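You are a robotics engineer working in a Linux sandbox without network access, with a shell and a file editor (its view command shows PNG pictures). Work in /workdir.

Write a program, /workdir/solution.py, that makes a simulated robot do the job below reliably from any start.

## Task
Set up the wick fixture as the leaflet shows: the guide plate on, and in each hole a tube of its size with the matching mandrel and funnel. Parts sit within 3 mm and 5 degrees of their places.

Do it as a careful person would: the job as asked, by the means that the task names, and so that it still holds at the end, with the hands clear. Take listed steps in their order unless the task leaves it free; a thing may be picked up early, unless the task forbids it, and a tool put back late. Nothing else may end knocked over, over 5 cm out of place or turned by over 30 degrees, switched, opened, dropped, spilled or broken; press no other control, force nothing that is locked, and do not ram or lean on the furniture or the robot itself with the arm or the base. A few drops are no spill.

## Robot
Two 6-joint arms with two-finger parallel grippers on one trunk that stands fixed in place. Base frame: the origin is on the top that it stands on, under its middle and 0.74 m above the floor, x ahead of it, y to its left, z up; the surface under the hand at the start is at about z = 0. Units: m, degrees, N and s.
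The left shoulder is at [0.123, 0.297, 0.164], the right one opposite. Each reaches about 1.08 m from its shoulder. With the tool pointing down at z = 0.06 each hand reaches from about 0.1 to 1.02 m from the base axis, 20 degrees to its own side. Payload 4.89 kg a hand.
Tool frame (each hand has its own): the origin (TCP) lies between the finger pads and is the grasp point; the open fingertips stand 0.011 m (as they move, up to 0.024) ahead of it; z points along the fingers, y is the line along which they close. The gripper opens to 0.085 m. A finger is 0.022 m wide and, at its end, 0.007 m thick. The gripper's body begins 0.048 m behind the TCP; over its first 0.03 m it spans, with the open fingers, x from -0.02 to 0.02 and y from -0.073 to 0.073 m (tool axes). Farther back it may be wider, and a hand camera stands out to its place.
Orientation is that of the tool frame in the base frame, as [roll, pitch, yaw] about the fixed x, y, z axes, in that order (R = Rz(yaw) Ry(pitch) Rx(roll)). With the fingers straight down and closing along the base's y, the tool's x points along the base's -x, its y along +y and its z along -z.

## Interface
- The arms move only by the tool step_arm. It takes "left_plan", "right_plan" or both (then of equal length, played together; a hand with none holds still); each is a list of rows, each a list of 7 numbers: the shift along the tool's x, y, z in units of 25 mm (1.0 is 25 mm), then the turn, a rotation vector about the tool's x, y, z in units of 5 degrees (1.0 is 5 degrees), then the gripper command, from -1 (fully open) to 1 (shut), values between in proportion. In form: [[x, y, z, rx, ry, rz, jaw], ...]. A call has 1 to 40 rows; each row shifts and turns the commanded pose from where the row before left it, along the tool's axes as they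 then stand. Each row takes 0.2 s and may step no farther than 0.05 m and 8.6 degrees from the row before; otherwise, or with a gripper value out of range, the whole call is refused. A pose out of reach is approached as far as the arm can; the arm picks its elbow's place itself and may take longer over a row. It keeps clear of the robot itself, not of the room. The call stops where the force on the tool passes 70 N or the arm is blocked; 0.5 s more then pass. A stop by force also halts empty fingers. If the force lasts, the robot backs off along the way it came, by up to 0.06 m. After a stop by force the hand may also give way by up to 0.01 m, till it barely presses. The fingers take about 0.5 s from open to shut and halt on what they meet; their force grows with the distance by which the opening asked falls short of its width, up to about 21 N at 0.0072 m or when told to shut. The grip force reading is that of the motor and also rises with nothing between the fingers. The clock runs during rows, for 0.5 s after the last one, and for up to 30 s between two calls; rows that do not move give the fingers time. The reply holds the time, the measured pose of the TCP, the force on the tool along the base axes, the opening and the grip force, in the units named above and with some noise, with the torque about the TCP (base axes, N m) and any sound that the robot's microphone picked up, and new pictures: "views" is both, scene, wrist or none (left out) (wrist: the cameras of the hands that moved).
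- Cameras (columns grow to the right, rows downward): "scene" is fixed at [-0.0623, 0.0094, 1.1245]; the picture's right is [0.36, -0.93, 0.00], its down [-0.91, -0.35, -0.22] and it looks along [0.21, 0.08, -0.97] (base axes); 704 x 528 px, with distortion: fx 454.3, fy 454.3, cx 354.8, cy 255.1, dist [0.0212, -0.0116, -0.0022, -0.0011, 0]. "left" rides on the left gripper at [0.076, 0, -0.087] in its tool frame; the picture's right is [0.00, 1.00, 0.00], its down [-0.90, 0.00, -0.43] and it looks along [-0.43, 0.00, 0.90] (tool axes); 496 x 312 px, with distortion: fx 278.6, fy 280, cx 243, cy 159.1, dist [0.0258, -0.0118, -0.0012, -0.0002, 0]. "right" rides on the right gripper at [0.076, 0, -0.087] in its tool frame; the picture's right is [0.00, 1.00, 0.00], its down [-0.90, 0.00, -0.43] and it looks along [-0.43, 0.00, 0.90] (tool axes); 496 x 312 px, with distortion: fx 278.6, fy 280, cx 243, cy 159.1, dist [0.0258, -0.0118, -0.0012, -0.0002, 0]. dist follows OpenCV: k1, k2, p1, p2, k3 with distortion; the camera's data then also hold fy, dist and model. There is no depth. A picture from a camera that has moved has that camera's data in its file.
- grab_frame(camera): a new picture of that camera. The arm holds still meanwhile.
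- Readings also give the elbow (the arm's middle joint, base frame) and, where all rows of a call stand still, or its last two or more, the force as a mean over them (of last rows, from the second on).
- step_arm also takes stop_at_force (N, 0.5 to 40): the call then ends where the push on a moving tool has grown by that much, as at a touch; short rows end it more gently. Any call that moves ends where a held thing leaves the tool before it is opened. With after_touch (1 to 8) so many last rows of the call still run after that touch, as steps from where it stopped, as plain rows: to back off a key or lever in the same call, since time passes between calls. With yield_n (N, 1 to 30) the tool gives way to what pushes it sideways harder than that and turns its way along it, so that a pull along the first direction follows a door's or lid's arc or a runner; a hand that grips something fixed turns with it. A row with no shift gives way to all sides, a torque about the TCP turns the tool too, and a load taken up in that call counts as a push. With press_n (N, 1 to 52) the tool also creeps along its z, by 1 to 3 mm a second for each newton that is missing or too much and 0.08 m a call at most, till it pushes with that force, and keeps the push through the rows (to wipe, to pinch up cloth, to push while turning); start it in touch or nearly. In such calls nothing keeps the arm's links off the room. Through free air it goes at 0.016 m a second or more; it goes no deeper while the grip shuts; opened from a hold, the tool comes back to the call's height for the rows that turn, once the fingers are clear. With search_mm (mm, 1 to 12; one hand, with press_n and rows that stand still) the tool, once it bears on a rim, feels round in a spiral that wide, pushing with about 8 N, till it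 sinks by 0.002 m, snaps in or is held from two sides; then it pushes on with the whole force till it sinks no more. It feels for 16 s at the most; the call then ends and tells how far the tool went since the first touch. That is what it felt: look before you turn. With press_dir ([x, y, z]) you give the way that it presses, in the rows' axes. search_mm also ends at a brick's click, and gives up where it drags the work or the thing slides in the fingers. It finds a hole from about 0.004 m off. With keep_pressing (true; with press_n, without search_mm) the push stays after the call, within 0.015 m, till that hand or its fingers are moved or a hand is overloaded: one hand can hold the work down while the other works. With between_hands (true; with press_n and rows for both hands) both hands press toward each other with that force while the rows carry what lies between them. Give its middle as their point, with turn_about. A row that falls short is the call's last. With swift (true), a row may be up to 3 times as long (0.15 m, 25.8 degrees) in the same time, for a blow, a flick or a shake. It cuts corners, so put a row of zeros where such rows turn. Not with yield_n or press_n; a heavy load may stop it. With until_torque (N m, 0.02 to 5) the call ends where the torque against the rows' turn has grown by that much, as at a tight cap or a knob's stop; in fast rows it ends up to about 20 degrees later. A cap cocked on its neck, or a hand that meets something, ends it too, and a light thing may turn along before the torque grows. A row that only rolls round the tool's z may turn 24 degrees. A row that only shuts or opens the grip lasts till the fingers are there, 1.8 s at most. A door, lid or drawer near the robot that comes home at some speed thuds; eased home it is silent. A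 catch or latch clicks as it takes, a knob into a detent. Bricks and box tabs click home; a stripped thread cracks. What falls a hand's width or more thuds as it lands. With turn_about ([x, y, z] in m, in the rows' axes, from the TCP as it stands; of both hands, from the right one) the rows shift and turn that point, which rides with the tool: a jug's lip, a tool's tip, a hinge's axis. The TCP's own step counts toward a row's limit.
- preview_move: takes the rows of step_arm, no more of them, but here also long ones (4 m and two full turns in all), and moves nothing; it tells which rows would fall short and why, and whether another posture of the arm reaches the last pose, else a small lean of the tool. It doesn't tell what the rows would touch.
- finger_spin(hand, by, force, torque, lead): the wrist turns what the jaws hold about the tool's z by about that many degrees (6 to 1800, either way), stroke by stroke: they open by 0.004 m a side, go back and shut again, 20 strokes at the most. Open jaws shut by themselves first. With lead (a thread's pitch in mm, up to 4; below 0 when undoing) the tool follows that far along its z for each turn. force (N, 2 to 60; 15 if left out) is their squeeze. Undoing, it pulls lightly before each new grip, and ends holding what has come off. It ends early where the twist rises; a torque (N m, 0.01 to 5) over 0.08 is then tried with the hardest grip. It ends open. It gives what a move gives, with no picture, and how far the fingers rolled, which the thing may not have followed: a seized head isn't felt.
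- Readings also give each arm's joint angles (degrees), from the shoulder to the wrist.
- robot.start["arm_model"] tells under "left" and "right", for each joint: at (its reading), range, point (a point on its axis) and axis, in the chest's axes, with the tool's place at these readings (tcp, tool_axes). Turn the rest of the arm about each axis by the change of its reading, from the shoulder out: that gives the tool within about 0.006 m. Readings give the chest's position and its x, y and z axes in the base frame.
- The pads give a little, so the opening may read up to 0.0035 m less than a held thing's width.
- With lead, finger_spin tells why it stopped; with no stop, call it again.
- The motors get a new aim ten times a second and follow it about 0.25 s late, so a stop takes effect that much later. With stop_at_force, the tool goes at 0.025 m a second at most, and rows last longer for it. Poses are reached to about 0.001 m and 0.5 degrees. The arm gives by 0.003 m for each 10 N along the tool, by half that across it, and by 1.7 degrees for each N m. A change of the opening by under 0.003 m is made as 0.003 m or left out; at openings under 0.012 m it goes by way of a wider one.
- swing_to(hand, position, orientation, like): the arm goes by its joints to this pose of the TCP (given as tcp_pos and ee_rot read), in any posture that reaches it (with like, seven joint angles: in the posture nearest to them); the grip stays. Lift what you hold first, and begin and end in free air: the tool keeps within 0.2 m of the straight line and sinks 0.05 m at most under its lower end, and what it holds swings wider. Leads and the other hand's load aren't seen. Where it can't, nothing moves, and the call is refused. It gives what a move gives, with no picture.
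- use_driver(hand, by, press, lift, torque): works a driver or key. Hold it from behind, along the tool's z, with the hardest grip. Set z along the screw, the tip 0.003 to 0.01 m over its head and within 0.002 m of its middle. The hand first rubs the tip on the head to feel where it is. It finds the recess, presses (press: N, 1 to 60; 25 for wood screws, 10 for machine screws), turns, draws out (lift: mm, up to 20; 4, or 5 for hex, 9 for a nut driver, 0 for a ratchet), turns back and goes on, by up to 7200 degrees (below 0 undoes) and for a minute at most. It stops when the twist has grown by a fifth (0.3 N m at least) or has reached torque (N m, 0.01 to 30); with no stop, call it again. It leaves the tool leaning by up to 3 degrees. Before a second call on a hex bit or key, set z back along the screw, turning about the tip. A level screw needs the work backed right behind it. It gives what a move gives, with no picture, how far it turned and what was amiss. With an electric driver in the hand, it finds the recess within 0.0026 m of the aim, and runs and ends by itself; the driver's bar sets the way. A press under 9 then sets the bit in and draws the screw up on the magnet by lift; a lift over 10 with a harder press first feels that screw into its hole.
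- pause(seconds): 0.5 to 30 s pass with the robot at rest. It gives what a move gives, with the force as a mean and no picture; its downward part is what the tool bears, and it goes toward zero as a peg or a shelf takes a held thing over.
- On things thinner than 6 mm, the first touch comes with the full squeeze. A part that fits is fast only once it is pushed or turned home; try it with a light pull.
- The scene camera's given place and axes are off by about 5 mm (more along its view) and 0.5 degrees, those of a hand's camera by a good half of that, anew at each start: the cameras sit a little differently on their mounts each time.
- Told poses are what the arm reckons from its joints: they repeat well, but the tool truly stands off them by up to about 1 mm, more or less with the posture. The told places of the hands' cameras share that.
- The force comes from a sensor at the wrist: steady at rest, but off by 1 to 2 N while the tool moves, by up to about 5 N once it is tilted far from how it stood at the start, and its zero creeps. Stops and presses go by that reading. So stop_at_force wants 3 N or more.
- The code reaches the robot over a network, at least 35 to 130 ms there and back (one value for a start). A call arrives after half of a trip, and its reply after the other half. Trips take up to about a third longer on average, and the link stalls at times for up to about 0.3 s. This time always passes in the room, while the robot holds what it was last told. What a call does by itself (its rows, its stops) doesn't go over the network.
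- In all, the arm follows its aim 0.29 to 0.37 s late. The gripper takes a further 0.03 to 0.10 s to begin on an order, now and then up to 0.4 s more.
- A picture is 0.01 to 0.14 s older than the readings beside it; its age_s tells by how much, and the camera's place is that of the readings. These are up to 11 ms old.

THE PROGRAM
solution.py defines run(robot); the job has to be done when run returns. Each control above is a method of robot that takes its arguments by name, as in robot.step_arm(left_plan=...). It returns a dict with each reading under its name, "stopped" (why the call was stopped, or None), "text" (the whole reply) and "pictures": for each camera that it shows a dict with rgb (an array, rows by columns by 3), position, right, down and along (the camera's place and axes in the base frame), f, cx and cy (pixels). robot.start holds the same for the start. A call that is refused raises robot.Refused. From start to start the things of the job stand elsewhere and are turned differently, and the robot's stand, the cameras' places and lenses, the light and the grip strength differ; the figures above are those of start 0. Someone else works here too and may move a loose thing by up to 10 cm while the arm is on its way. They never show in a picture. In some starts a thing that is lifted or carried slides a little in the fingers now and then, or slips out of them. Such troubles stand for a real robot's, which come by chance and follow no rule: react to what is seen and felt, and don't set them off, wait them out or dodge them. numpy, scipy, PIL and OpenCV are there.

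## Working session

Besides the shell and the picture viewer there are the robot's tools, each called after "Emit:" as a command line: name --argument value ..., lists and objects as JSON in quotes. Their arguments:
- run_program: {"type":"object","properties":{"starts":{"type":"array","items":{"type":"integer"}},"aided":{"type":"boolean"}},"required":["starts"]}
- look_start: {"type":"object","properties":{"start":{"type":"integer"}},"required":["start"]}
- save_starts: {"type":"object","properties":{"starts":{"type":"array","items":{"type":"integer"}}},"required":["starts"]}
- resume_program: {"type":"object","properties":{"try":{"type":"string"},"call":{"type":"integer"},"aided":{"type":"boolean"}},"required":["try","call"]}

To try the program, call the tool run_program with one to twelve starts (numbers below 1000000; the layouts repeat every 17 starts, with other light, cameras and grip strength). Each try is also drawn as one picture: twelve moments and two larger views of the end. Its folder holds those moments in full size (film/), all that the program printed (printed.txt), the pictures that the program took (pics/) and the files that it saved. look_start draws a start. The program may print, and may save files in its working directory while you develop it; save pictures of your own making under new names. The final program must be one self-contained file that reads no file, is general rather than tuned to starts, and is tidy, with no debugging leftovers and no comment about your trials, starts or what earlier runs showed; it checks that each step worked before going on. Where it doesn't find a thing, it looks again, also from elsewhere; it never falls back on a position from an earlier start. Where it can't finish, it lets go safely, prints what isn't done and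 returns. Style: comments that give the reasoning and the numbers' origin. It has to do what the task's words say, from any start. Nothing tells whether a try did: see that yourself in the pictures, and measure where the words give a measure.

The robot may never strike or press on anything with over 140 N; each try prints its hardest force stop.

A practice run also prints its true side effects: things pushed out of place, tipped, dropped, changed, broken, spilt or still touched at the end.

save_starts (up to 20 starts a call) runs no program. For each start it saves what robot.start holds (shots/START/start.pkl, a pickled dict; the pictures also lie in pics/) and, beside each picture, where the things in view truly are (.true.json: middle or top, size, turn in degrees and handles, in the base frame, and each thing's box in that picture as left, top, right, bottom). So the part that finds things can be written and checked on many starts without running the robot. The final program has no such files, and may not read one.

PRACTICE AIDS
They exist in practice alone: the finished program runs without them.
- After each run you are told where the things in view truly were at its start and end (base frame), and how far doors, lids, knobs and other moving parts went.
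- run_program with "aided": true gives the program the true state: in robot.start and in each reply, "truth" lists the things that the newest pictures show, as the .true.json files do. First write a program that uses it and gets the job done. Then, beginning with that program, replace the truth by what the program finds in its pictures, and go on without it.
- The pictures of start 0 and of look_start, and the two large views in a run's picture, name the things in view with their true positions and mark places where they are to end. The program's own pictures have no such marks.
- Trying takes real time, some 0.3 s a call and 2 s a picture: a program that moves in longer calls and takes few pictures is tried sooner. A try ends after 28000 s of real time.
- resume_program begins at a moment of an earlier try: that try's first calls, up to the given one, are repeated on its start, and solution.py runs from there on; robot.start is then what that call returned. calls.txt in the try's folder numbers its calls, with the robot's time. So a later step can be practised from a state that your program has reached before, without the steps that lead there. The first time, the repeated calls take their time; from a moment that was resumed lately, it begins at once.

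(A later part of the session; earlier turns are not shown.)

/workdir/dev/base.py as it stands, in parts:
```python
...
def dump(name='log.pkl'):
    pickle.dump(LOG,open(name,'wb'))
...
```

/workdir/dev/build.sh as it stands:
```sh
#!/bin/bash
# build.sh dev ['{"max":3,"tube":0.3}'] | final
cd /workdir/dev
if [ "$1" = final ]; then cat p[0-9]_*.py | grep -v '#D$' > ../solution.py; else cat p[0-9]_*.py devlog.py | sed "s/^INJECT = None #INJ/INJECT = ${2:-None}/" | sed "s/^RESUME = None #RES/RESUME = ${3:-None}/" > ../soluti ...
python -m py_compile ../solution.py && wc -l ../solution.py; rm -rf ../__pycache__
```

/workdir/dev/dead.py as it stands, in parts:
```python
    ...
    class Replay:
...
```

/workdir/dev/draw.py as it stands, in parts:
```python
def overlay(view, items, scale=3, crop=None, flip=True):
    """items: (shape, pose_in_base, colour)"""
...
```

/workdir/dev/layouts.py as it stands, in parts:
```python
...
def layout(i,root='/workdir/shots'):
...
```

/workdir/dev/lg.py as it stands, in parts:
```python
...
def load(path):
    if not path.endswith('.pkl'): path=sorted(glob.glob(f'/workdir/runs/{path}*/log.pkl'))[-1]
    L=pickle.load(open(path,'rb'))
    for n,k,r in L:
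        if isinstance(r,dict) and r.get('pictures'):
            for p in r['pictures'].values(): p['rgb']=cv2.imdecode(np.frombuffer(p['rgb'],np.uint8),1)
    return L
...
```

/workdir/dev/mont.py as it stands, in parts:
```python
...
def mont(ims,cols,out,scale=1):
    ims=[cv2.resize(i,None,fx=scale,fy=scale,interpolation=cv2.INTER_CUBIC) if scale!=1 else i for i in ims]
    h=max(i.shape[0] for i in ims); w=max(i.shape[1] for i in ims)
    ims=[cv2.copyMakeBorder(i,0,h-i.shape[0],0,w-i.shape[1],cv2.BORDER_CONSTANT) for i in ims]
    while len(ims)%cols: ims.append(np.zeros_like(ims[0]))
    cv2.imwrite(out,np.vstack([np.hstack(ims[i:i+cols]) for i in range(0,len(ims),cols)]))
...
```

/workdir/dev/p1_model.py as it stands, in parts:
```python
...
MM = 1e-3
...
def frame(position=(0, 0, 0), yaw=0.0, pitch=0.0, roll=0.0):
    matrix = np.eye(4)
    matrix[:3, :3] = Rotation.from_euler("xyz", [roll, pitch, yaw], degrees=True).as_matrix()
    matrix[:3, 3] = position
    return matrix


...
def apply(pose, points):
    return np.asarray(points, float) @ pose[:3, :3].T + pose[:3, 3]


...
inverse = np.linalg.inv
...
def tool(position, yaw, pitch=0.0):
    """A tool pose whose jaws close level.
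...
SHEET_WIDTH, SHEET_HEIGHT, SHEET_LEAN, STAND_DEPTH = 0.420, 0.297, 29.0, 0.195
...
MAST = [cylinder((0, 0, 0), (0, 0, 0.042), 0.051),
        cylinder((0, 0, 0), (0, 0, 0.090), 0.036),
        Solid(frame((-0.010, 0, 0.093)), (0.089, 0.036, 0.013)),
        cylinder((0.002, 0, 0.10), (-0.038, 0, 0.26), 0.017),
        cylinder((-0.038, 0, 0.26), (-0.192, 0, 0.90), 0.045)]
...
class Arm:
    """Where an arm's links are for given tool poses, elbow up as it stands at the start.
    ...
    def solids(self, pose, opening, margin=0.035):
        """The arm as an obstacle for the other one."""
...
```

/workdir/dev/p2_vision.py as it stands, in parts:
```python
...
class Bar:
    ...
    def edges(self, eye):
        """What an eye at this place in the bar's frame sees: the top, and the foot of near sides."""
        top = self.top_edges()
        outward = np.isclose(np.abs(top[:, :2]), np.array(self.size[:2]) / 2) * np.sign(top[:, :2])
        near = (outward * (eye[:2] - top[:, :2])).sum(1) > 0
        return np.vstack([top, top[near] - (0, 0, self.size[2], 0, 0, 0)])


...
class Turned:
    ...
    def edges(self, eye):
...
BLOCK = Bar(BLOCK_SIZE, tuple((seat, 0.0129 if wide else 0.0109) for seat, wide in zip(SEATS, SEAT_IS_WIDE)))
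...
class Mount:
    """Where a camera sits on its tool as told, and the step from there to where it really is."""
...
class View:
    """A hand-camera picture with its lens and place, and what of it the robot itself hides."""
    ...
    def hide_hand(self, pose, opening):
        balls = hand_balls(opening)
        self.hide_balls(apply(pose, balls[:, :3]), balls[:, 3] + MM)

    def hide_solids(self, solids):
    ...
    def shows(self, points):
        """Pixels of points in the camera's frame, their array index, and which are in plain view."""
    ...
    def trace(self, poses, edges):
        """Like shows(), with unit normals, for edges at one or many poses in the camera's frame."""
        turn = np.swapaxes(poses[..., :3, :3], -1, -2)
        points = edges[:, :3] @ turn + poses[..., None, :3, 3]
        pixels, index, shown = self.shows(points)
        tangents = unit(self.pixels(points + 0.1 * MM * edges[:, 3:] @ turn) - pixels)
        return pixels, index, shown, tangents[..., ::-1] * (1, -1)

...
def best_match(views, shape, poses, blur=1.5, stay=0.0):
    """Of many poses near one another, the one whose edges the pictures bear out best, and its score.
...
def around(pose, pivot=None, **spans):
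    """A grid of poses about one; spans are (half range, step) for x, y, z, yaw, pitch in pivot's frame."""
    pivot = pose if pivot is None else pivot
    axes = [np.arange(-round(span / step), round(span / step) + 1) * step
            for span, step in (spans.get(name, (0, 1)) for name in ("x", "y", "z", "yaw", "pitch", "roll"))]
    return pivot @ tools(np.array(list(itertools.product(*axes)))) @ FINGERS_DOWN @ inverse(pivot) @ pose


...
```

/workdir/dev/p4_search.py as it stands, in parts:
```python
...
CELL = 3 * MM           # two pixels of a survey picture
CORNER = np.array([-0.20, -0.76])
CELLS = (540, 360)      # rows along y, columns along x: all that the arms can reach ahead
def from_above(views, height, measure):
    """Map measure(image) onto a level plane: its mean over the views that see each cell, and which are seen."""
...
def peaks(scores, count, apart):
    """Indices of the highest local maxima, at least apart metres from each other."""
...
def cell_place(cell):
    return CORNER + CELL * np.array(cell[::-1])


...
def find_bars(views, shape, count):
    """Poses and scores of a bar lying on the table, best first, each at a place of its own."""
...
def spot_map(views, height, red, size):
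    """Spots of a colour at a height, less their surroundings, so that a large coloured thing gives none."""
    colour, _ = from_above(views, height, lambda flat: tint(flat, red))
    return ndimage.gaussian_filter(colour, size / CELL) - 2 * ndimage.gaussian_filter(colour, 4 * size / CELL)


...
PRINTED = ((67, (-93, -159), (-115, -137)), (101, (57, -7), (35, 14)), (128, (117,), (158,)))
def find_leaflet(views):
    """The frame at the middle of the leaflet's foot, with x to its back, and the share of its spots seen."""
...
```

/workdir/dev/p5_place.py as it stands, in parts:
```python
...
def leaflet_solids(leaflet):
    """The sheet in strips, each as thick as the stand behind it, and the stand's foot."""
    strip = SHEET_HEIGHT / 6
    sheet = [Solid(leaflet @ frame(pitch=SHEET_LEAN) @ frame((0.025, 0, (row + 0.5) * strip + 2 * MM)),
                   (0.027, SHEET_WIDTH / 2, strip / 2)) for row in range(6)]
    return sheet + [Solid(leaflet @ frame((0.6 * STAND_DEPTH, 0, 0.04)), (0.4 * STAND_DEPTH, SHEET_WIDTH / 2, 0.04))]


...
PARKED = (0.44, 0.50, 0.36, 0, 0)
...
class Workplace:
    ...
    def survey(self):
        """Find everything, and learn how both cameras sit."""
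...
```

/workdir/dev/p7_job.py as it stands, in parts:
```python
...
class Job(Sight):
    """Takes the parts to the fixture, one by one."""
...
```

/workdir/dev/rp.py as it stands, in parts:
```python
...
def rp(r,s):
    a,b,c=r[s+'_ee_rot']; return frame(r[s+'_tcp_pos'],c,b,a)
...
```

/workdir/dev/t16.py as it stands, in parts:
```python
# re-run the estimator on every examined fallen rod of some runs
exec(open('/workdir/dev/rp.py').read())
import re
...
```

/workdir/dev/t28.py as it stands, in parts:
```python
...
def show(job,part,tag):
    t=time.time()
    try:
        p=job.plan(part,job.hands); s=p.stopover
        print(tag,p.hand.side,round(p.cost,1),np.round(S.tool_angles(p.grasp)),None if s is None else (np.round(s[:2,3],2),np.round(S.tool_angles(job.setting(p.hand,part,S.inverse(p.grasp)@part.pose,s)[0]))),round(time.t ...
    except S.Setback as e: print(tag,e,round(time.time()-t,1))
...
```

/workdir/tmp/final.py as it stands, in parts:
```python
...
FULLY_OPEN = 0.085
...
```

```bash
cd /workdir && cat runs/042_start97/pics/008_left.json; cat dev/mont.py dev/draw.py dev/lg.py
```

```text
{"position": [0.3671, 0.5195, 0.4756], "right": [0.0027, 1.0, 0.0044], "down": [0.9866, -0.0019, -0.1634], "along": [-0.1634, 0.0048, -0.9866], "f": 278.6, "cx": 243.0, "cy": 159.1, "fy": 280.0, "dist": [0.0258, -0.0118, -0.0012, -0.0002, 0], "model": "radial", "age_s": 0.023}import sys,pickle,cv2,numpy as np
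def mont(ims,cols,out,scale=1):
    ims=[cv2.resize(i,None,fx=scale,fy=scale,interpolation=cv2.INTER_CUBIC) if scale!=1 else i for i in ims]
    h=max(i.shape[0] for i in ims); w=max(i.shape[1] for i in ims)
    ims=[cv2.copyMakeBorder(i,0,h-i.shape[0],0,w-i.shape[1],cv2.BORDER_CONSTANT) for i in ims]
    while len(ims)%cols: ims.append(np.zeros_like(ims[0]))
    cv2.imwrite(out,np.vstack([np.hstack(ims[i:i+cols]) for i in range(0,len(ims),cols)]))
if __name__=='__main__':
    L=pickle.load(open(sys.argv[1],'rb')); idx=eval(sys.argv[2]); cols=int(sys.argv[3]); sc=float(sys.argv[4])
    ims=[]
    for i in idx:
        tag,side,rep=L[i][:3]
        im=np.ascontiguousarray(rep['pictures'][side]['rgb'][::-1,::-1,::-1] if side!='scene' else rep['pictures'][side]['rgb'][:,:,::-1])
        im=cv2.resize(im,None,fx=sc,fy=sc,interpolation=cv2.INTER_CUBIC)
        cv2.putText(im,f'{i} {tag}',(5,20),0,0.6,(0,255,255),2); ims.append(im)
    mont(ims,cols,'/workdir/tmp/m.png')
def overlay(view, items, scale=3, crop=None, flip=True):
    """items: (shape, pose_in_base, colour)"""
    im=cv2.resize(np.ascontiguousarray(np.clip(255*(view.image/255)**0.7,0,255).astype(np.uint8)[:,:,::-1]),None,fx=scale,fy=scale,interpolation=cv2.INTER_CUBIC)
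    allp=[]
    for shape,pose,col in items:
        P=inverse(view.camera)@pose; e=shape.edges(inverse(P)[:3,3]); px,_,sh,n=view.trace(P,e)
        for p in px[sh]:
            q=(p+0.5)*scale-0.5; cv2.circle(im,(int(round(q[0]*4)),int(round(q[1]*4))),3,col,-1,cv2.LINE_AA,2)
        allp.append(px[sh])
    if crop is not None and len(np.vstack(allp)):
        a=np.vstack(allp); lo=np.maximum(a.min(0)-crop,0).astype(int)*scale; hi=(a.max(0)+crop).astype(int)*scale; im=im[lo[1]:hi[1],lo[0]:hi[0]]
    return np.ascontiguousarray(im[::-1,::-1]) if flip else im
def show(P): return str(np.round(P[:3,3]*1000,2).tolist())+' ypr '+str(np.round(Rotation.from_matrix(P[:3,:3]).as_euler('xyz',degrees=True)[::-1],2).tolist())
import pickle,cv2,numpy as np,glob
def load(path):
    if not path.endswith('.pkl'): path=sorted(glob.glob(f'/workdir/runs/{path}*/log.pkl'))[-1]
    L=pickle.load(open(path,'rb'))
    for n,k,r in L:
        if isinstance(r,dict) and r.get('pictures'):
            for p in r['pictures'].values(): p['rgb']=cv2.imdecode(np.frombuffer(p['rgb'],np.uint8),1)
    return L
def pics(L):
    out=[]; last=L[0][2]
    for i,(n,k,r) in enumerate(L):
        if n=='grab_frame': out.append((i,k['camera'],r['pictures'][k['camera']],last))
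        elif 'left_tcp_pos' in r: last=r
    return out
if __name__=='__main__':
    import sys
    from mont import mont
    P=pics(load(sys.argv[1])); sel=eval(sys.argv[2]); sc=float(sys.argv[4]); ims=[]
    for i,s,p,_ in P:
        if i in sel:
            im=np.ascontiguousarray(p['rgb'][::-1,::-1,::-1]) if s!='scene' else np.ascontiguousarray(p['rgb'][:,:,::-1])
            im=cv2.resize(im,None,fx=sc,fy=sc,interpolation=cv2.INTER_CUBIC if sc>1 else cv2.INTER_AREA); cv2.putText(im,f'{i} {s}',(5,15),0,0.5,(0,255,255),1); ims.append(im)
    mont(ims,int(sys.argv[3]),'/workdir/tmp/m.png')
```

```bash
cd /workdir/dev && cat > sv.py <<'EOF'
# survey views of a run rebuilt from its saved pictures (no log needed)
import json,re
exec(open('/workdir/dev/rp.py').read())
def pic(path):
    p=json.load(open(path+'.json')); p['rgb']=np.ascontiguousarray(cv2.imread(path+'.png')[:,:,::-1]); return p
TOLD=np.eye(4); TOLD[:3,3]=(0.076,0,-0.087); TOLD[:3,:3]=Rotation.from_matrix(np.column_stack([(0,1,0),(-0.902,0,-0.4317),(-0.4317,0,0.902)])).as_matrix()
def views_of(d,n):
    F=[f[:-4] for f in sorted(glob.glob(f'/workdir/runs/{d}/pics/*.png')) if '000_' not in f][:n]
    mounts={s:Mount(TOLD.copy()) for s in ('left','right')}
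    arms={'left':Arm((0.123,0.297)),'right':Arm((0.123,-0.297))}
    V=[]
    for f in F:
        s=f.split('_')[-1]; o='left' if s=='right' else 'right'
        v=View(pic(f),mounts[s],FULLY_OPEN); v.name=f.split('/')[-1]
        x,y,z,yaw,pitch=PARKED; op=tool((x,y*arms[o].inward,z),0,0)
        v.hide_solids(MAST[:4]+arms[s].solids(v.tool,FULLY_OPEN,0.01)[:5]+arms[o].solids(op,FULLY_OPEN,0.01)[:-1]); v.hide_hand(op,FULLY_OPEN)
        V.append(v)
    return V
if __name__=='__main__':
    for n in (8,20):
        V=views_of(sys.argv[1],n)
        leaflet,share=find_leaflet(V); print('leaflet',show(leaflet),share)
        for v in V: v.hide_solids(leaflet_solids(leaflet))
        for p,s in find_bars(V,BLOCK,6): print('  ',show(p),round(s,3))
    true=frame((0.29,-0.08,0.03),90)
    ims=[]
    for v in V:
        P=inverse(v.camera)@true; e=BLOCK.edges(inverse(P)[:3,3]); sh=v.trace(P,e)[2]
        if sh.mean()>0.2:
            print(v.name,round(sh.mean(),2),round(best_match([v],BLOCK,around(true,x=(0.006,0.002),y=(0.006,0.002),yaw=(2,1)))[1],2))
            ims.append(overlay(v,[],1))
    mont(ims[:9],3,'/workdir/tmp/m.png')
EOF
python sv.py 042_start97
```

```text
leaflet [445.0, -76.0, 0.0] ypr [-1.0, 0.0, 0.0] 0.3699257969856262
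   [289.0, -76.0, 30.0] ypr [91.0, -0.0, 0.0] 0.774
   [631.42, 182.01, 30.0] ypr [95.0, -0.0, 0.0] 0.165
leaflet [448.0, -79.0, 0.0] ypr [0.0, 0.0, 0.0] 0.3274650573730469
   [291.0, -76.0, 30.0] ypr [90.0, -0.0, 0.0] 0.67
   [108.54, 148.0, 30.0] ypr [62.0, -0.0, 0.0] 0.203
014_left 0.77 0.91
018_left 0.91 0.8
024_right 0.35 0.43
027_right 0.46 0.62
031_right 0.77 0.9
034_right 0.94 0.79
051_left 0.4 0.45
054_left 0.41 0.52
058_left 0.9 0.77
074_right 0.88 0.89
078_right 0.94 0.92
081_right 1.0 0.77
```

View /workdir/tmp/m.png

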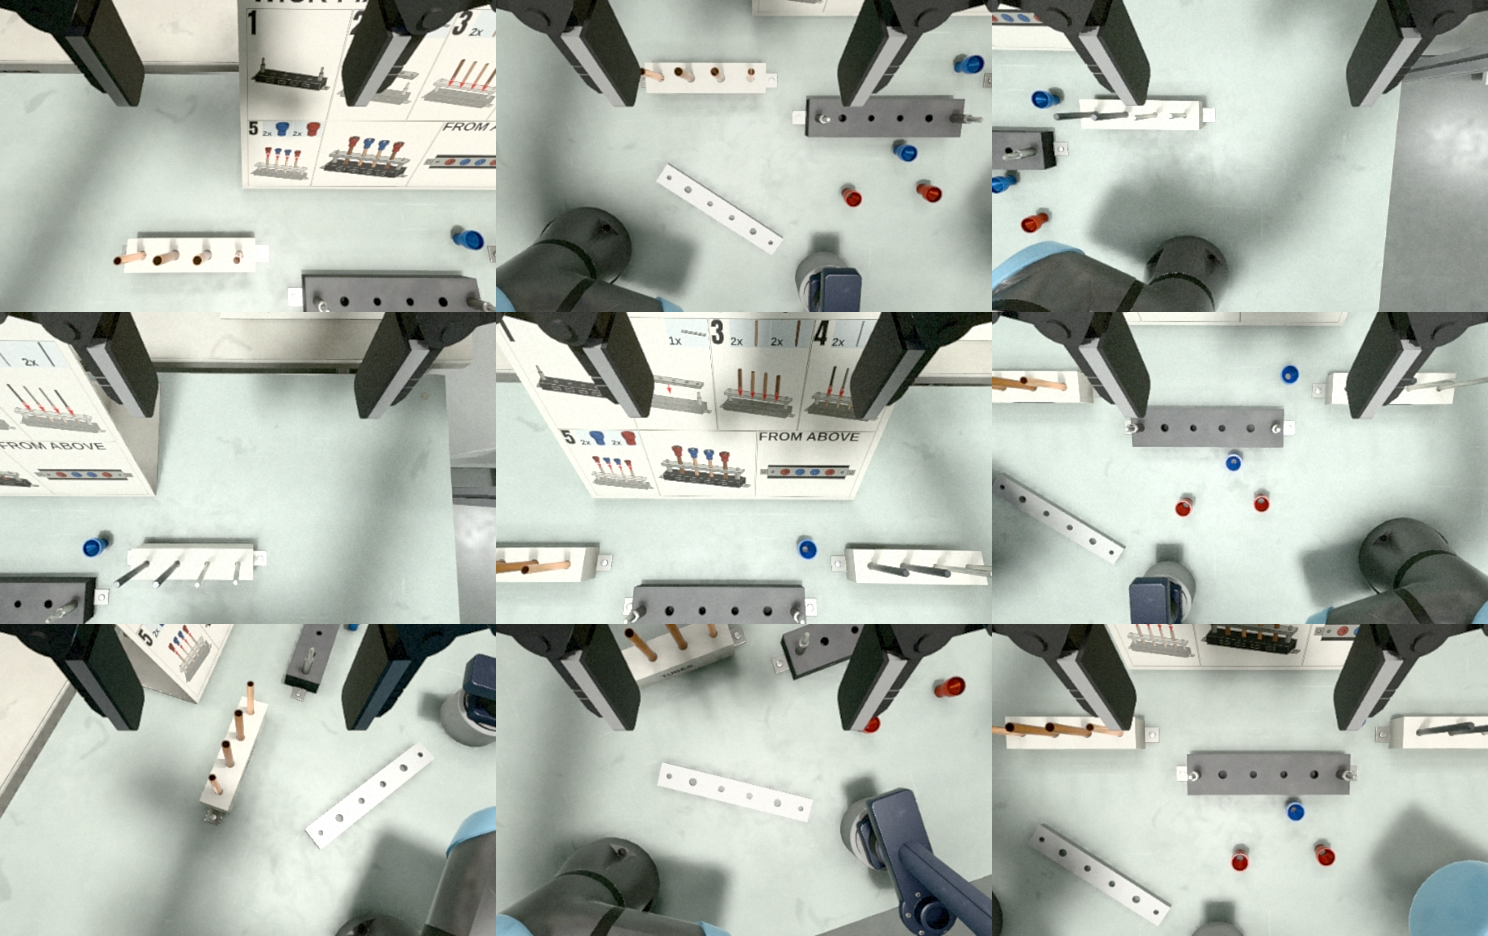

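```bash
cd /workdir && grep -h "leaflet" runs/0[123]*/debug.txt 2>/dev/null | grep -v setback | awk '{print $NF}' | sort -n | uniq | awk '{printf "%s ", $1}'; echo; grep -l "survey setback" runs/*/debug.txt | head; sed -n 1,423p dev/p7_job.py | tail -60
```

```text
0.3268 0.3455 0.3602 0.4132 0.4185 0.4216 0.4262 0.4322 0.4323 0.4761 0.4862 0.4928 0.4981 0.4985 0.54 0.5433 0.5449 0.5559 0.5659 0.5778 0.5781 0.5896 0.5995 0.6089 0.618 0.6214 0.6243 0.6258 0.6316 0.6359 0.6444 0.6463 0.6521 0.6555 0.6559 0.6651 0.6685 0.6686 0.6723 0.6821 0.6854 0.6861 0.6899 0.6923 0.6948 0.6964 0.6995 0.704 0.7041 0.7048 0.7059 0.7065 0.7066 0.7081 0.7103 0.7137 0.7144 0.7175 0.7212 0.7241 0.7355 0.7369 0.7695 0.7808 0.7886 0.8063 0.81 0.8113 0.8244 0.8247 0.8269 0.8318 0.8427 0.847 0.8497 0.8501 0.862 0.8992 0.9002 0.9028 
runs/014_start44/debug.txt
            plan = self.approach(part)
        except NoGrasp:
            if part.fallen:
                self.draw_aside(part)
            raise
        hand, rested = plan.hand, part.pose
        self.grip(hand, part, plan.grasp)
        try:
            self.draw_out(hand, part, self.way_out(part, rested) + 0.005)
            if plan.stopover is None:
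                self.put(hand, part)
        finally:
            if hand.holding:
                self.set_down(hand, part, rested if plan.stopover is None else plan.stopover)

    def withdraw(self):
        """Take both hands straight up from whatever they are at; tells whether one had a part at the fixture."""
        at_fixture = False
        for hand in self.hands:
            if hand.asked_opening < FULLY_OPEN and hand.aim[2, 3] < PARKED[2] - 0.03:
                at_fixture |= bool((np.abs(inverse(self.block) @ hand.pose)[:2, 3] < (0.14, 0.06)).all())
                hand.feel(0.05 * UP, 10.0, 0.01)
        return at_fixture

    def finish(self, part):
        """Seat one part, finding it again after each setback; tells whether it is home."""
        near_seat = None
        for _ in range(TRIES):
            try:
                if near_seat is not None:
                    self.find_again(part, near_seat)
                if part.seat is None:
                    self.place(part)
            except self.troubles as trouble:
                print(f"{part}: {trouble}")
                dbg("SETBACK", part, trouble, truth_of(part))  #D
            if part.seat is not None:
                return True
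            near_seat = self.withdraw()
        return False

    def work(self):
        """Follow the leaflet; a step that cannot be finished ends the job, as the next ones rest on it."""
        for kind in KINDS:
            if not all([self.finish(part) for part in self.parts if part.kind == kind]):
                return


def run(robot):
    job = Job(robot)
    try:
        job.survey()
        job.work()
    except job.troubles as trouble:
        print(f"Stopped: {trouble}")
    for hand in job.hands:
        with suppress(*job.troubles):
            job.park(hand)
    left = [str(part) for part in job.parts if part.seat is None] if job.parts else ["all parts"]
    print("Not in place: " + ", ".join(left) if left else "The fixture is set up.")
```

```bash
cd /workdir && dev/build.sh dev
```

```text
2107 ../solution.py
```

Emit:
run_program --starts '[97]'

```text
start 97: the program ran to its end; ended at 682 s after 457 calls; force stops 0; side effects: none; picture: runs/043_start97/film.png
truly, at the start (base frame, m): guide plate middle [0.13, 0.183, 0.005], turned -124.0 degrees; wide copper tube middle [0.35, 0.222, 0.06], turned -90.0 degrees; thick mandrel middle [0.35, -0.293, 0.068], turned -90.0 degrees; wide funnel middle [0.167, -0.167, 0.016], turned 126.0 degrees; narrow copper tube middle [0.35, 0.267, 0.06], turned -90.0 degrees; thin mandrel middle [0.35, -0.384, 0.068], turned -90.0 degrees; narrow funnel middle [0.234, -0.12, 0.016], turned 82.0 degrees; narrow copper tube middle [0.35, 0.132, 0.06], turned -90.0 degrees; narrow funnel middle [0.371, -0.207, 0.016], turned 164.0 degrees; wide copper tube middle [0.35, 0.177, 0.06], turned -90.0 degrees; thick mandrel middle [0.35, -0.338, 0.068], turned -90.0 degrees; wide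 funnel middle [0.158, -0.038, 0.016], turned -138.0 degrees; wick leaflet middle [0.544, -0.08, 0.133], turned -90.0 degrees; starter kit leaflet middle [0.851, -0.6, 0.133], turned 90.0 degrees
truly, at the end (base frame, m): guide plate middle [0.29, -0.08, 0.067], turned 90.0 degrees; wide copper tube middle [0.29, -0.012, 0.063], turned -136.0 degrees; thick mandrel middle [0.29, -0.012, 0.083], turned -91.0 degrees; wide funnel middle [0.29, -0.147, 0.124], turned 171.0 degrees; narrow copper tube middle [0.29, -0.057, 0.063], turned -135.0 degrees; thin mandrel middle [0.29, -0.056, 0.083], turned -75.0 degrees; narrow funnel middle [0.29, -0.057, 0.124], turned 141.0 degrees; narrow copper tube middle [0.29, -0.102, 0.063], turned -135.0 degrees; thin mandrel middle [0.29, -0.102, 0.083], turned -75.0 degrees; narrow funnel middle [0.291, -0.102, 0.124], turned -136.0 degrees; wide copper tube middle [0.29, -0.147, 0.063], turned -90.0 degrees; thick mandrel middle [0.291, -0.147, 0.083], turned -75.0 degrees; wide funnel middle [0.291, -0.012, 0.124], turned -96.0 degrees
The fixture is set up.
calls 458 pics 121 sim 681.5 cpu 48
```

```bash
cd /workdir/dev && head -14 ../runs/043_start97/debug.txt; cat > t30.py <<'EOF'
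exec(open('/workdir/dev/sv.py').read().split("if __name__")[0])
L=lg.load('043_start97'); job=Job(Replay(L))
print(np.round(job.hands[0].mount.told,4)); print(np.round(TOLD,4)); print(job.hands[0].arm.base,job.hands[1].arm.base)
def cands(views,k=5):
    marks=[]
    for height,*places in PRINTED:
        for red,across in zip((True,False),places):
            points=apply(frame(pitch=SHEET_LEAN),[(0,p*MM,height*MM) for p in across])
            spots=np.clip(spot_map(views,points[0,2]+2*MM,red,0.005),0,None)
            marks+=[(p,np.tanh(spots/0.05)) for p in points]
    best=np.full(CELLS,-1.);by=np.zeros(CELLS)
    for yaw in np.arange(-45,45.1,1):
        s=np.mean([np.roll(sp,np.round(-apply(frame(yaw=yaw),p)[1::-1]/CELL).astype(int),(0,1)) for p,sp in marks],axis=0)
        by[s>best]=yaw; best=np.maximum(best,s)
    return [(np.round(cell_place(c),3).tolist(),float(by[c]),round(float(best[c]),3)) for c in peaks(best,k,0.06)]
for d in ('042_start97','043_start97'):
    V=views_of(d,20 if d<'043' else 8)
    print(d,cands(V[:8]))
    if len(V)>8:
        leaf,_=find_leaflet(V[:8])
        print(cands(V))
        for v in V[:8]: v.hide_solids(leaflet_solids(leaf))
        print('after hiding',cands(V))
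EOF
python t30.py
```

```text
[30 t28] leaflet [445.0,-76.0,0.0][-1.0,0.0,0.0] 0.3739
[30 t28] block [289.0,-76.0,30.0][91.0,-0.0,0.0] 0.7634
[48 t47] calibrated right 6 [290.0,-78.5,30.2][89.9,-0.0,-0.0] 0.9678 [1.9,-0.1,2.5][-0.2,-0.1,0.1]
[68 t69] calibrated left 6 [289.6,-79.0,30.2][90.1,-0.0,-0.0] 0.9636 [-3.2,-0.7,2.7][-0.0,-0.3,-0.4]
[68 t69] racks [0.7827,0.5274,0.0585,0.0531,0.0471,0.0039] [351.0,202.0,40.0][90.0,-0.0,0.0] [349.0,-358.0,40.0][90.0,-0.0,0.0] [0.2266935557126999, 0.013511481694877148]
[68 t69] plate [128.3,186.1,10.0][56.0,-0.0,0.0] [0.75, 0.27, 0.25]
[68 t69] funnel True [0.163,-0.169] 0.4531
[68 t69] funnel True [0.154,-0.037] 0.4249
[68 t69] funnel False [0.37,-0.208] 0.405
[68 t69] funnel False [0.232,-0.118] 0.4018
[68 t69] plan plate left 4.757 [0.1266,0.1836,0.0274] [56.0,-15.0,0.0] None
[72 t79]   located plate [130.2,184.1,10.0][56.0,-0.0,-0.0] 0.8187 
[72 t79] plan plate left 4.757 [0.1285,0.1816,0.0275] [55.9888,-15.0,0.0] None
[75 t81]   located plate [130.2,183.9,10.1][56.0,-0.0,-0.0] 0.8313 
[[-1.000e-03 -9.031e-01 -4.294e-01  7.590e-02]
 [ 1.000e+00 -1.900e-03  1.800e-03  6.000e-04]
 [-2.400e-03 -4.294e-01  9.031e-01 -8.750e-02]
 [ 0.000e+00  0.000e+00  0.000e+00  1.000e+00]]
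[[-0.     -0.902  -0.4317  0.076 ]
 [ 1.     -0.     -0.      0.    ]
 [-0.     -0.4317  0.902  -0.087 ]
 [ 0.      0.      0.      1.    ]]
[0.06 0.42 0.  ] [ 0.06 -0.42  0.  ]
042_start97 [([0.445, -0.076], -1.0, 0.37), ([0.187, -0.076], -29.0, 0.294), ([0.13, -0.031], 39.0, 0.291), ([0.226, -0.13], 44.0, 0.287), ([0.142, -0.169], 8.0, 0.274)]
[([0.448, -0.079], 0.0, 0.327), ([0.133, -0.031], 39.0, 0.291), ([0.226, -0.145], 44.0, 0.239), ([0.397, -0.04], -24.0, 0.229), ([0.187, -0.079], -29.0, 0.216)]
after hiding [([0.133, -0.031], 39.0, 0.291), ([0.226, -0.145], 44.0, 0.239), ([0.187, -0.079], -29.0, 0.216), ([0.295, -0.115], 24.0, 0.2), ([0.181, 0.008], 11.0, 0.199)]
043_start97 [([0.445, -0.076], -1.0, 0.374), ([0.187, -0.076], -29.0, 0.294), ([0.13, -0.028], 39.0, 0.289), ([0.226, -0.13], 44.0, 0.287), ([0.142, -0.169], 8.0, 0.274)]
```

```bash
cd /workdir/dev && cat > t31.py <<'EOF'
exec(open('/workdir/dev/sv.py').read().split("if __name__")[0])
L=lg.load('043_start97')
F=[f[:-4] for f in sorted(glob.glob('/workdir/runs/042_start97/pics/*.png')) if '000_' not in f][:8]
k=0
for n,kw,r in L[:31]:
    if n=='grab_frame':
        p=pic(F[k]); print(F[k][-9:],np.round(p['position'],4),np.round(r['pictures'][kw['camera']]['position'],4)); r['pictures'][kw['camera']]=p; k+=1
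job=Job(Replay(L,32))
try: job.survey()
except End as e: print('end',e)
EOF
python t31.py; sed -n 28,40p ../runs/043_start97/calls.txt
```

```text
/008_left [0.3671 0.5195 0.4756] [0.3675 0.52   0.4757]
/011_left [0.4582 0.4504 0.4686] [0.4587 0.4503 0.4689]
/014_left [0.3804 0.1208 0.4593] [0.3809 0.1206 0.4594]
/018_left [0.308  0.1404 0.4757] [0.3085 0.1404 0.4753]
024_right [ 0.3679 -0.5194  0.4754] [ 0.3677 -0.5199  0.4758]
027_right [ 0.4583 -0.449   0.4682] [ 0.4581 -0.4494  0.4686]
031_right [ 0.38   -0.1196  0.4591] [ 0.3788 -0.1193  0.4586]
034_right [ 0.3077 -0.1399  0.4753] [ 0.3078 -0.1403  0.4751]
[30] leaflet [142.0,-121.0,0.0][11.0,0.0,0.0] 0.3928
[30] block [783.9,124.0,30.0][6.0,-0.0,0.0] 0.3044
[30] survey setback the fixture was not found
28 25.8 s preview_move
29 27.6 s step_arm
30 27.7 s grab_frame
31 30.8 s preview_move
32 32.8 s step_arm
33 32.9 s grab_frame
34 33.1 s preview_move
35 35.7 s step_arm
36 35.8 s grab_frame
37 35.9 s preview_move
38 38.3 s step_arm
39 38.4 s grab_frame
40 38.6 s preview_moveTraceback (most recent call last):
  File "/workdir/dev/t31.py", line 9, in <module>
    try: job.survey()
         ~~~~~~~~~~^^
  File "/workdir/dev/p5_place.py", line 247, in survey
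    views += self.look_round(hand, stations)
             ~~~~~~~~~~~~~~~^^^^^^^^^^^^^^^^
  File "/workdir/dev/p5_place.py", line 230, in look_round
    self.call(hand)
    ~~~~~~~~~^^^^^^
  File "/workdir/dev/p5_place.py", line 179, in call
    self.park(self.other(hand))
    ~~~~~~~~~^^^^^^^^^^^^^^^^^^
  File "/workdir/dev/p5_place.py", line 175, in park
    self.go(hand, pose)
    ~~~~~~~^^^^^^^^^^^^
  File "/workdir/dev/p5_place.py", line 168, in go
    return hand.follow(way)
           ~~~~~~~~~~~^^^^^
  File "/workdir/dev/p3_hand.py", line 70, in follow
    self._arrive(poses[first:first + 40])
    ~~~~~~~~~~~~^^^^^^^^^^^^^^^^^^^^^^^^^
  File "/workdir/dev/p3_hand.py", line 80, in _arrive
    raise Setback(reply["stopped"] or f"the {self.side} arm was held up on its way")
Setback: the right arm was held up on its way
```

```bash
cd /workdir/dev && nproc && cat > t32.py <<'EOF'
import glob,json,pickle,re,numpy as np,os
S={}
want=np.array([[.368,.52],[.458,.45],[.38,.12],[.308,.14]])
for d in sorted(glob.glob('/workdir/runs/0*_start*')):
    F=[f for f in sorted(glob.glob(d+'/pics/*.json')) if '000_' not in f and 'true' not in f][:8]
    if len(F)<8: continue
    P=np.abs(np.array([json.load(open(f))['position'][:2] for f in F]))
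    if np.abs(P-np.vstack([want,want])).max()>0.02: continue
    S.setdefault(int(d.split('start')[-1]),[]).append(d.split('/')[-1])
print(len(S),sum(map(len,S.values())),sorted(S))
pickle.dump(S,open('/workdir/tmp/surveys.pkl','wb'))
B=set()
for f in glob.glob('/workdir/shots/*/start.pkl'):
    s=pickle.load(open(f,'rb')); B.add(tuple(np.round(s['arm_model']['left']['point'][0],3).tolist()))
print(B,len(glob.glob('/workdir/shots/*/start.pkl')))
EOF
python t32.py; ls ../shots | tr '\n' ' '; ls ../shots/1 ../shots/1/*; cat layouts.py | head -30
```

```text
2
72 114 [18, 29, 30, 31, 32, 33, 34, 35, 36, 37, 38, 39, 40, 41, 42, 43, 44, 45, 46, 47, 48, 49, 50, 51, 52, 53, 54, 55, 56, 57, 58, 59, 60, 61, 62, 63, 64, 65, 66, 67, 68, 69, 70, 71, 72, 73, 74, 75, 76, 77, 78, 79, 80, 81, 82, 83, 84, 85, 86, 87, 88, 89, 90, 91, 92, 93, 94, 95, 96, 97, 98, 99]
{(0.06, 0.42, 0.0)} 17
0 1 10 11 12 13 14 15 16 2 3 4 5 6 7 8 9 ../shots/1/start.pkl

../shots/1:
pics
start.pkl

../shots/1/pics:
000_left.json
000_left.png
000_left.true.json
000_right.json
000_right.png
000_right.true.json
000_scene.json
000_scene.png
000_scene.true.json
import json,numpy as np
def layout(i,root='/workdir/shots'):
    th={}
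    for c in ['scene','left','right']:
        for t in json.load(open(f'{root}/{i}/pics/000_{c}.true.json'))['things']: th[(t['name'],tuple(t['centre']))]=t
    T=list(th.values()); tubes=[t['centre'] for t in T if 'tube' in t['name']]
    X0=np.mean([t[0] for t in tubes]); Yc=round(np.mean([t[1] for t in tubes])-0.28,2)
    pl=[t for t in T if t['name']=='guide plate'][0]; lf=[t for t in T if t['name']=='wick leaflet'][0]
    return dict(X0=X0,Yc=Yc,plate=(pl['centre'][:2],pl['yaw']),leaf=(lf['centre'][:2],lf['yaw']),funnels=[(t['centre'][:2],'wide' in t['name']) for t in T if 'funnel' in t['name']])
```

```bash
cd /workdir/dev && cat > sv.py <<'EOF'
# survey views of a run rebuilt from its saved pictures (no log needed)
import json,re,pickle
exec(open('/workdir/dev/rp.py').read())
from layouts import layout
SURVEYS=pickle.load(open('/workdir/tmp/surveys.pkl','rb'))
def pic(path):
    p=json.load(open(path+'.json')); p['rgb']=np.ascontiguousarray(cv2.imread(path+'.png')[:,:,::-1]); return p
TOLD=np.eye(4); TOLD[:3,3]=(0.076,0,-0.0875); TOLD[:3,:3]=Rotation.from_matrix(np.column_stack([(0,1,0),(-0.9031,0,-0.4294),(-0.4294,0,0.9031)])).as_matrix()
def views_of(d,n=8,spoil=None):
    F=[f[:-4] for f in sorted(glob.glob(f'/workdir/runs/{d}/pics/*.png')) if '000_' not in f][:n]
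    mounts={s:Mount(TOLD.copy()) for s in ('left','right')}
    arms={'left':Arm((0.06,0.42)),'right':Arm((0.06,-0.42))}
    V=[]
    for f in F:
        s=f.split('_')[-1]; o='left' if s=='right' else 'right'; p=pic(f)
        if spoil: p['rgb']=spoil(p['rgb'])
        v=View(p,mounts[s],FULLY_OPEN); v.name=f.split('/')[-1]
        x,y,z,yaw,pitch=PARKED; op=tool((x,y*arms[o].inward,z),0,0)
        v.hide_solids(MAST[:4]+arms[s].solids(v.tool,FULLY_OPEN,0.01)[:5]+arms[o].solids(op,FULLY_OPEN,0.01)[:-1]); v.hide_hand(op,FULLY_OPEN)
        V.append(v)
    return V
def true_leaflet(start):
    (x,y),yaw=layout(start%17)['leaf']; return frame((x,y,0),yaw+90)@frame((-0.097,0,0))
def rectify(v,leaf,res=0.001):
    up,ac=np.meshgrid(np.arange(0.32,-0.02,-res),np.arange(0.23,-0.23,-res),indexing='ij')
    P=apply(leaf@frame(pitch=SHEET_LEAN),np.stack([0*up,ac,up],-1))
    px,_,sh=v.shows(apply(inverse(v.camera),P))
    return cv2.remap(v.image,px.astype(np.float32),None,cv2.INTER_LINEAR)*sh[...,None],sh
EOF
cat > t33.py <<'EOF'
exec(open('/workdir/dev/sv.py').read())
print([(i,np.round(layout(i)['leaf'][0],3).tolist(),layout(i)['leaf'][1],round(layout(i)['X0'],2),layout(i)['Yc']) for i in range(17)])
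ims=[]
for s in (97,96,86,90):
    V=views_of(SURVEYS[s][0]); leaf=true_leaflet(s)
    R=[rectify(v,leaf) for v in V]; n=sum(r[1].astype(float) for r in R)
    ims.append(np.ascontiguousarray((sum(r[0] for r in R)/np.maximum(n,1)[...,None]).astype(np.uint8)[:,:,::-1]))
mont(ims,2,'/workdir/tmp/m.png',1.4)
EOF
python t33.py
```

```text
[(0, [0.567, 0.169], -83.0, np.float64(0.4), np.float64(0.17)), (1, [0.573, 0.029], -86.0, np.float64(0.4), np.float64(-0.03)), (2, [0.494, 0.02], -90.0, np.float64(0.3), np.float64(0.02)), (3, [0.533, 0.01], -90.0, np.float64(0.35), np.float64(-0.08)), (4, [0.518, 0.079], -95.0, np.float64(0.35), np.float64(0.07)), (5, [0.576, -0.099], -86.0, np.float64(0.4), np.float64(-0.08)), (6, [0.503, -0.071], -96.0, np.float64(0.35), np.float64(-0.03)), (7, [0.55, 0.129], -87.0, np.float64(0.4), np.float64(0.02)), (8, [0.574, -0.082], -96.0, np.float64(0.4), np.float64(-0.03)), (9, [0.407, 0.117], -91.0, np.float64(0.25), np.float64(0.02)), (10, [0.579, 0.107], -90.0, np.float64(0.4), np.float64(0.12)), (11, [0.528, 0.071], -92.0, np.float64(0.35), np.float64(0.07)), (12, [0.544, -0.08], -90.0, np.float64(0.35), np.float64(-0.08)), (13, [0.57, 0.052], -84.0, np.float64(0.4), np.float64(0.07)), (14, [0.54, 0.017], -90.0, np.float64(0.35), np.float64(0.07)), (15, [0.541, -0.039], -89.0, np.float64(0.35), np.float64(-0.03)), (16, [0.52, 0.084], -94.0, np.float64(0.35), np.float64(0.02))]
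```

View /workdir/tmp/m.png

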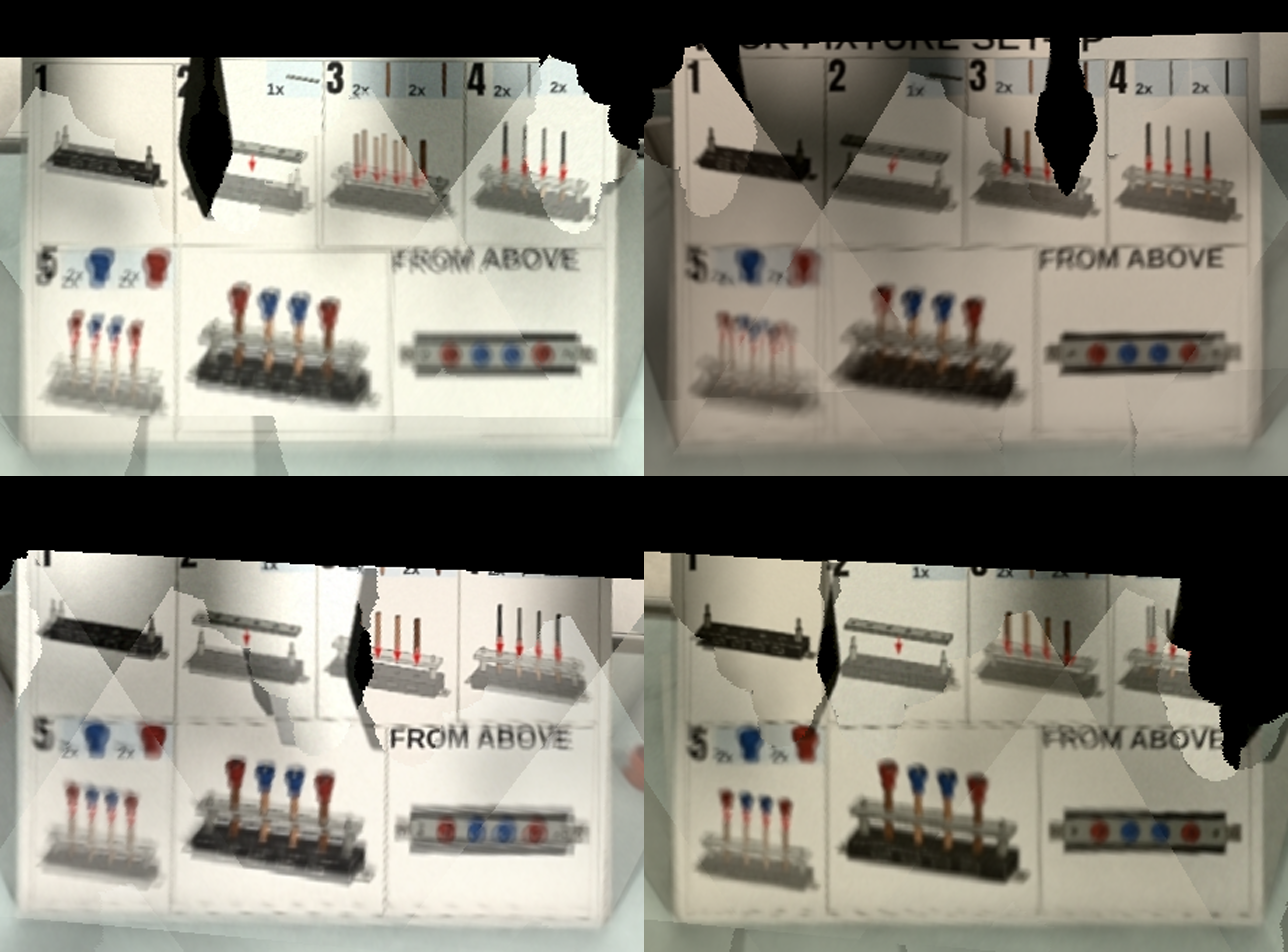

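```bash
cd /workdir/dev && cat > t34.py <<'EOF'
exec(open('/workdir/dev/sv.py').read())
from multiprocessing import Pool
cv2.setNumThreads(1)
def lin(image,red):
    r,g,b=np.moveaxis(np.log(image+12),-1,0)
    return r-g if red else b-r
def lin2(image,red):
    r,g,b=np.moveaxis(image,-1,0)
    return np.clip(4*((r-1.5*g+0.3*b) if red else (b-0.6*g-0.6*r))/(r+g+b+40),0,1)
def lin3(image,red):
    r,g,b=np.moveaxis(np.log(image+12),-1,0)
    return np.clip((r-1.5*g+0.5*b if red else b-0.5*r-0.5*g)-0.1,0,None)
VAR={'old':(tint,0.05),'lin2':(lin2,0.05),'lin3':(lin3,0.05),'lin3b':(lin3,0.08)}
def pale(im):
    f=im.astype(np.float32); g=f.mean(-1,keepdims=True); f=g+0.75*(f-g)
    return np.clip(cv2.GaussianBlur(255*(f/255)**0.8,(0,0),0.7),0,255).astype(np.uint8)
def score(views,fn,sat,true):
    marks=[]
    for height,*places in PRINTED:
        for red,across in zip((True,False),places):
            points=apply(frame(pitch=SHEET_LEAN),[(0,p*MM,height*MM) for p in across])
            c,_=from_above(views,points[0,2]+2*MM,lambda f:fn(f,red))
            sp=np.clip(ndimage.gaussian_filter(c,0.005/CELL)-2*ndimage.gaussian_filter(c,0.02/CELL),0,None)
            marks+=[(p,np.tanh(sp/sat).astype(np.float32)) for p in points]
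    best=np.zeros(CELLS,np.float32)
    for yaw in np.arange(-45,45.1,1):
        best=np.maximum(best,sum(np.roll(sp,np.round(-apply(frame(yaw=yaw),p)[1::-1]/CELL).astype(int),(0,1)) for p,sp in marks)/len(marks))
    rows,cols=np.indices(CELLS); d=np.hypot(CORNER[0]+CELL*cols-true[0,3],CORNER[1]+CELL*rows-true[1,3])
    return float(best[d<0.015].max()),float(best[d>0.05].max())
def one(s):
    out={}
    for sp in (None,pale):
        V=views_of(SURVEYS[s][0],8,sp)
        for k,(fn,sat) in VAR.items(): out[k,sp is not None]=score(V,fn,sat,true_leaflet(s))
    return s,out
if __name__=='__main__':
    R=dict(Pool(2).map(one,[s for s in sorted(SURVEYS) if s>=72]))
    for key in next(iter(R.values())):
        A=np.array([R[s][key] for s in R]); m=A[:,0]-A[:,1]; S=list(R)
        print(key,'true min/med',A[:,0].min().round(2),np.median(A[:,0]).round(2),'false med/max',np.median(A[:,1]).round(2),A[:,1].max().round(2),'worst',[(S[i],round(float(m[i]),2)) for i in np.argsort(m)[:4]])
EOF
time timeout 570 python t34.py
```

```text
('old', False) true min/med 0.37 0.68 false med/max 0.39 0.58 worst [(97, -0.02), (77, 0.08), (72, 0.09), (83, 0.1)]
('lin2', False) true min/med 0.8 0.99 false med/max 0.57 0.68 worst [(83, 0.27), (88, 0.28), (74, 0.29), (91, 0.31)]
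('lin3', False) true min/med 0.74 0.97 false med/max 0.52 0.66 worst [(74, 0.29), (83, 0.3), (88, 0.31), (91, 0.31)]
('lin3b', False) true min/med 0.59 0.88 false med/max 0.41 0.58 worst [(74, 0.28), (83, 0.28), (77, 0.3), (91, 0.3)]
('old', True) true min/med 0.04 0.19 false med/max 0.28 0.35 worst [(94, -0.23), (97, -0.23), (72, -0.21), (77, -0.21)]
('lin2', True) true min/med 0.53 0.84 false med/max 0.42 0.59 worst [(83, 0.2), (72, 0.22), (74, 0.23), (88, 0.23)]
('lin3', True) true min/med 0.48 0.81 false med/max 0.37 0.54 worst [(77, 0.19), (83, 0.22), (72, 0.25), (74, 0.25)]
('lin3b', True) true min/med 0.34 0.65 false med/max 0.29 0.41 worst [(77, 0.09), (72, 0.17), (83, 0.18), (97, 0.2)]
real	2m49.945s
user	4m42.648s
sys	0m14.210s
```

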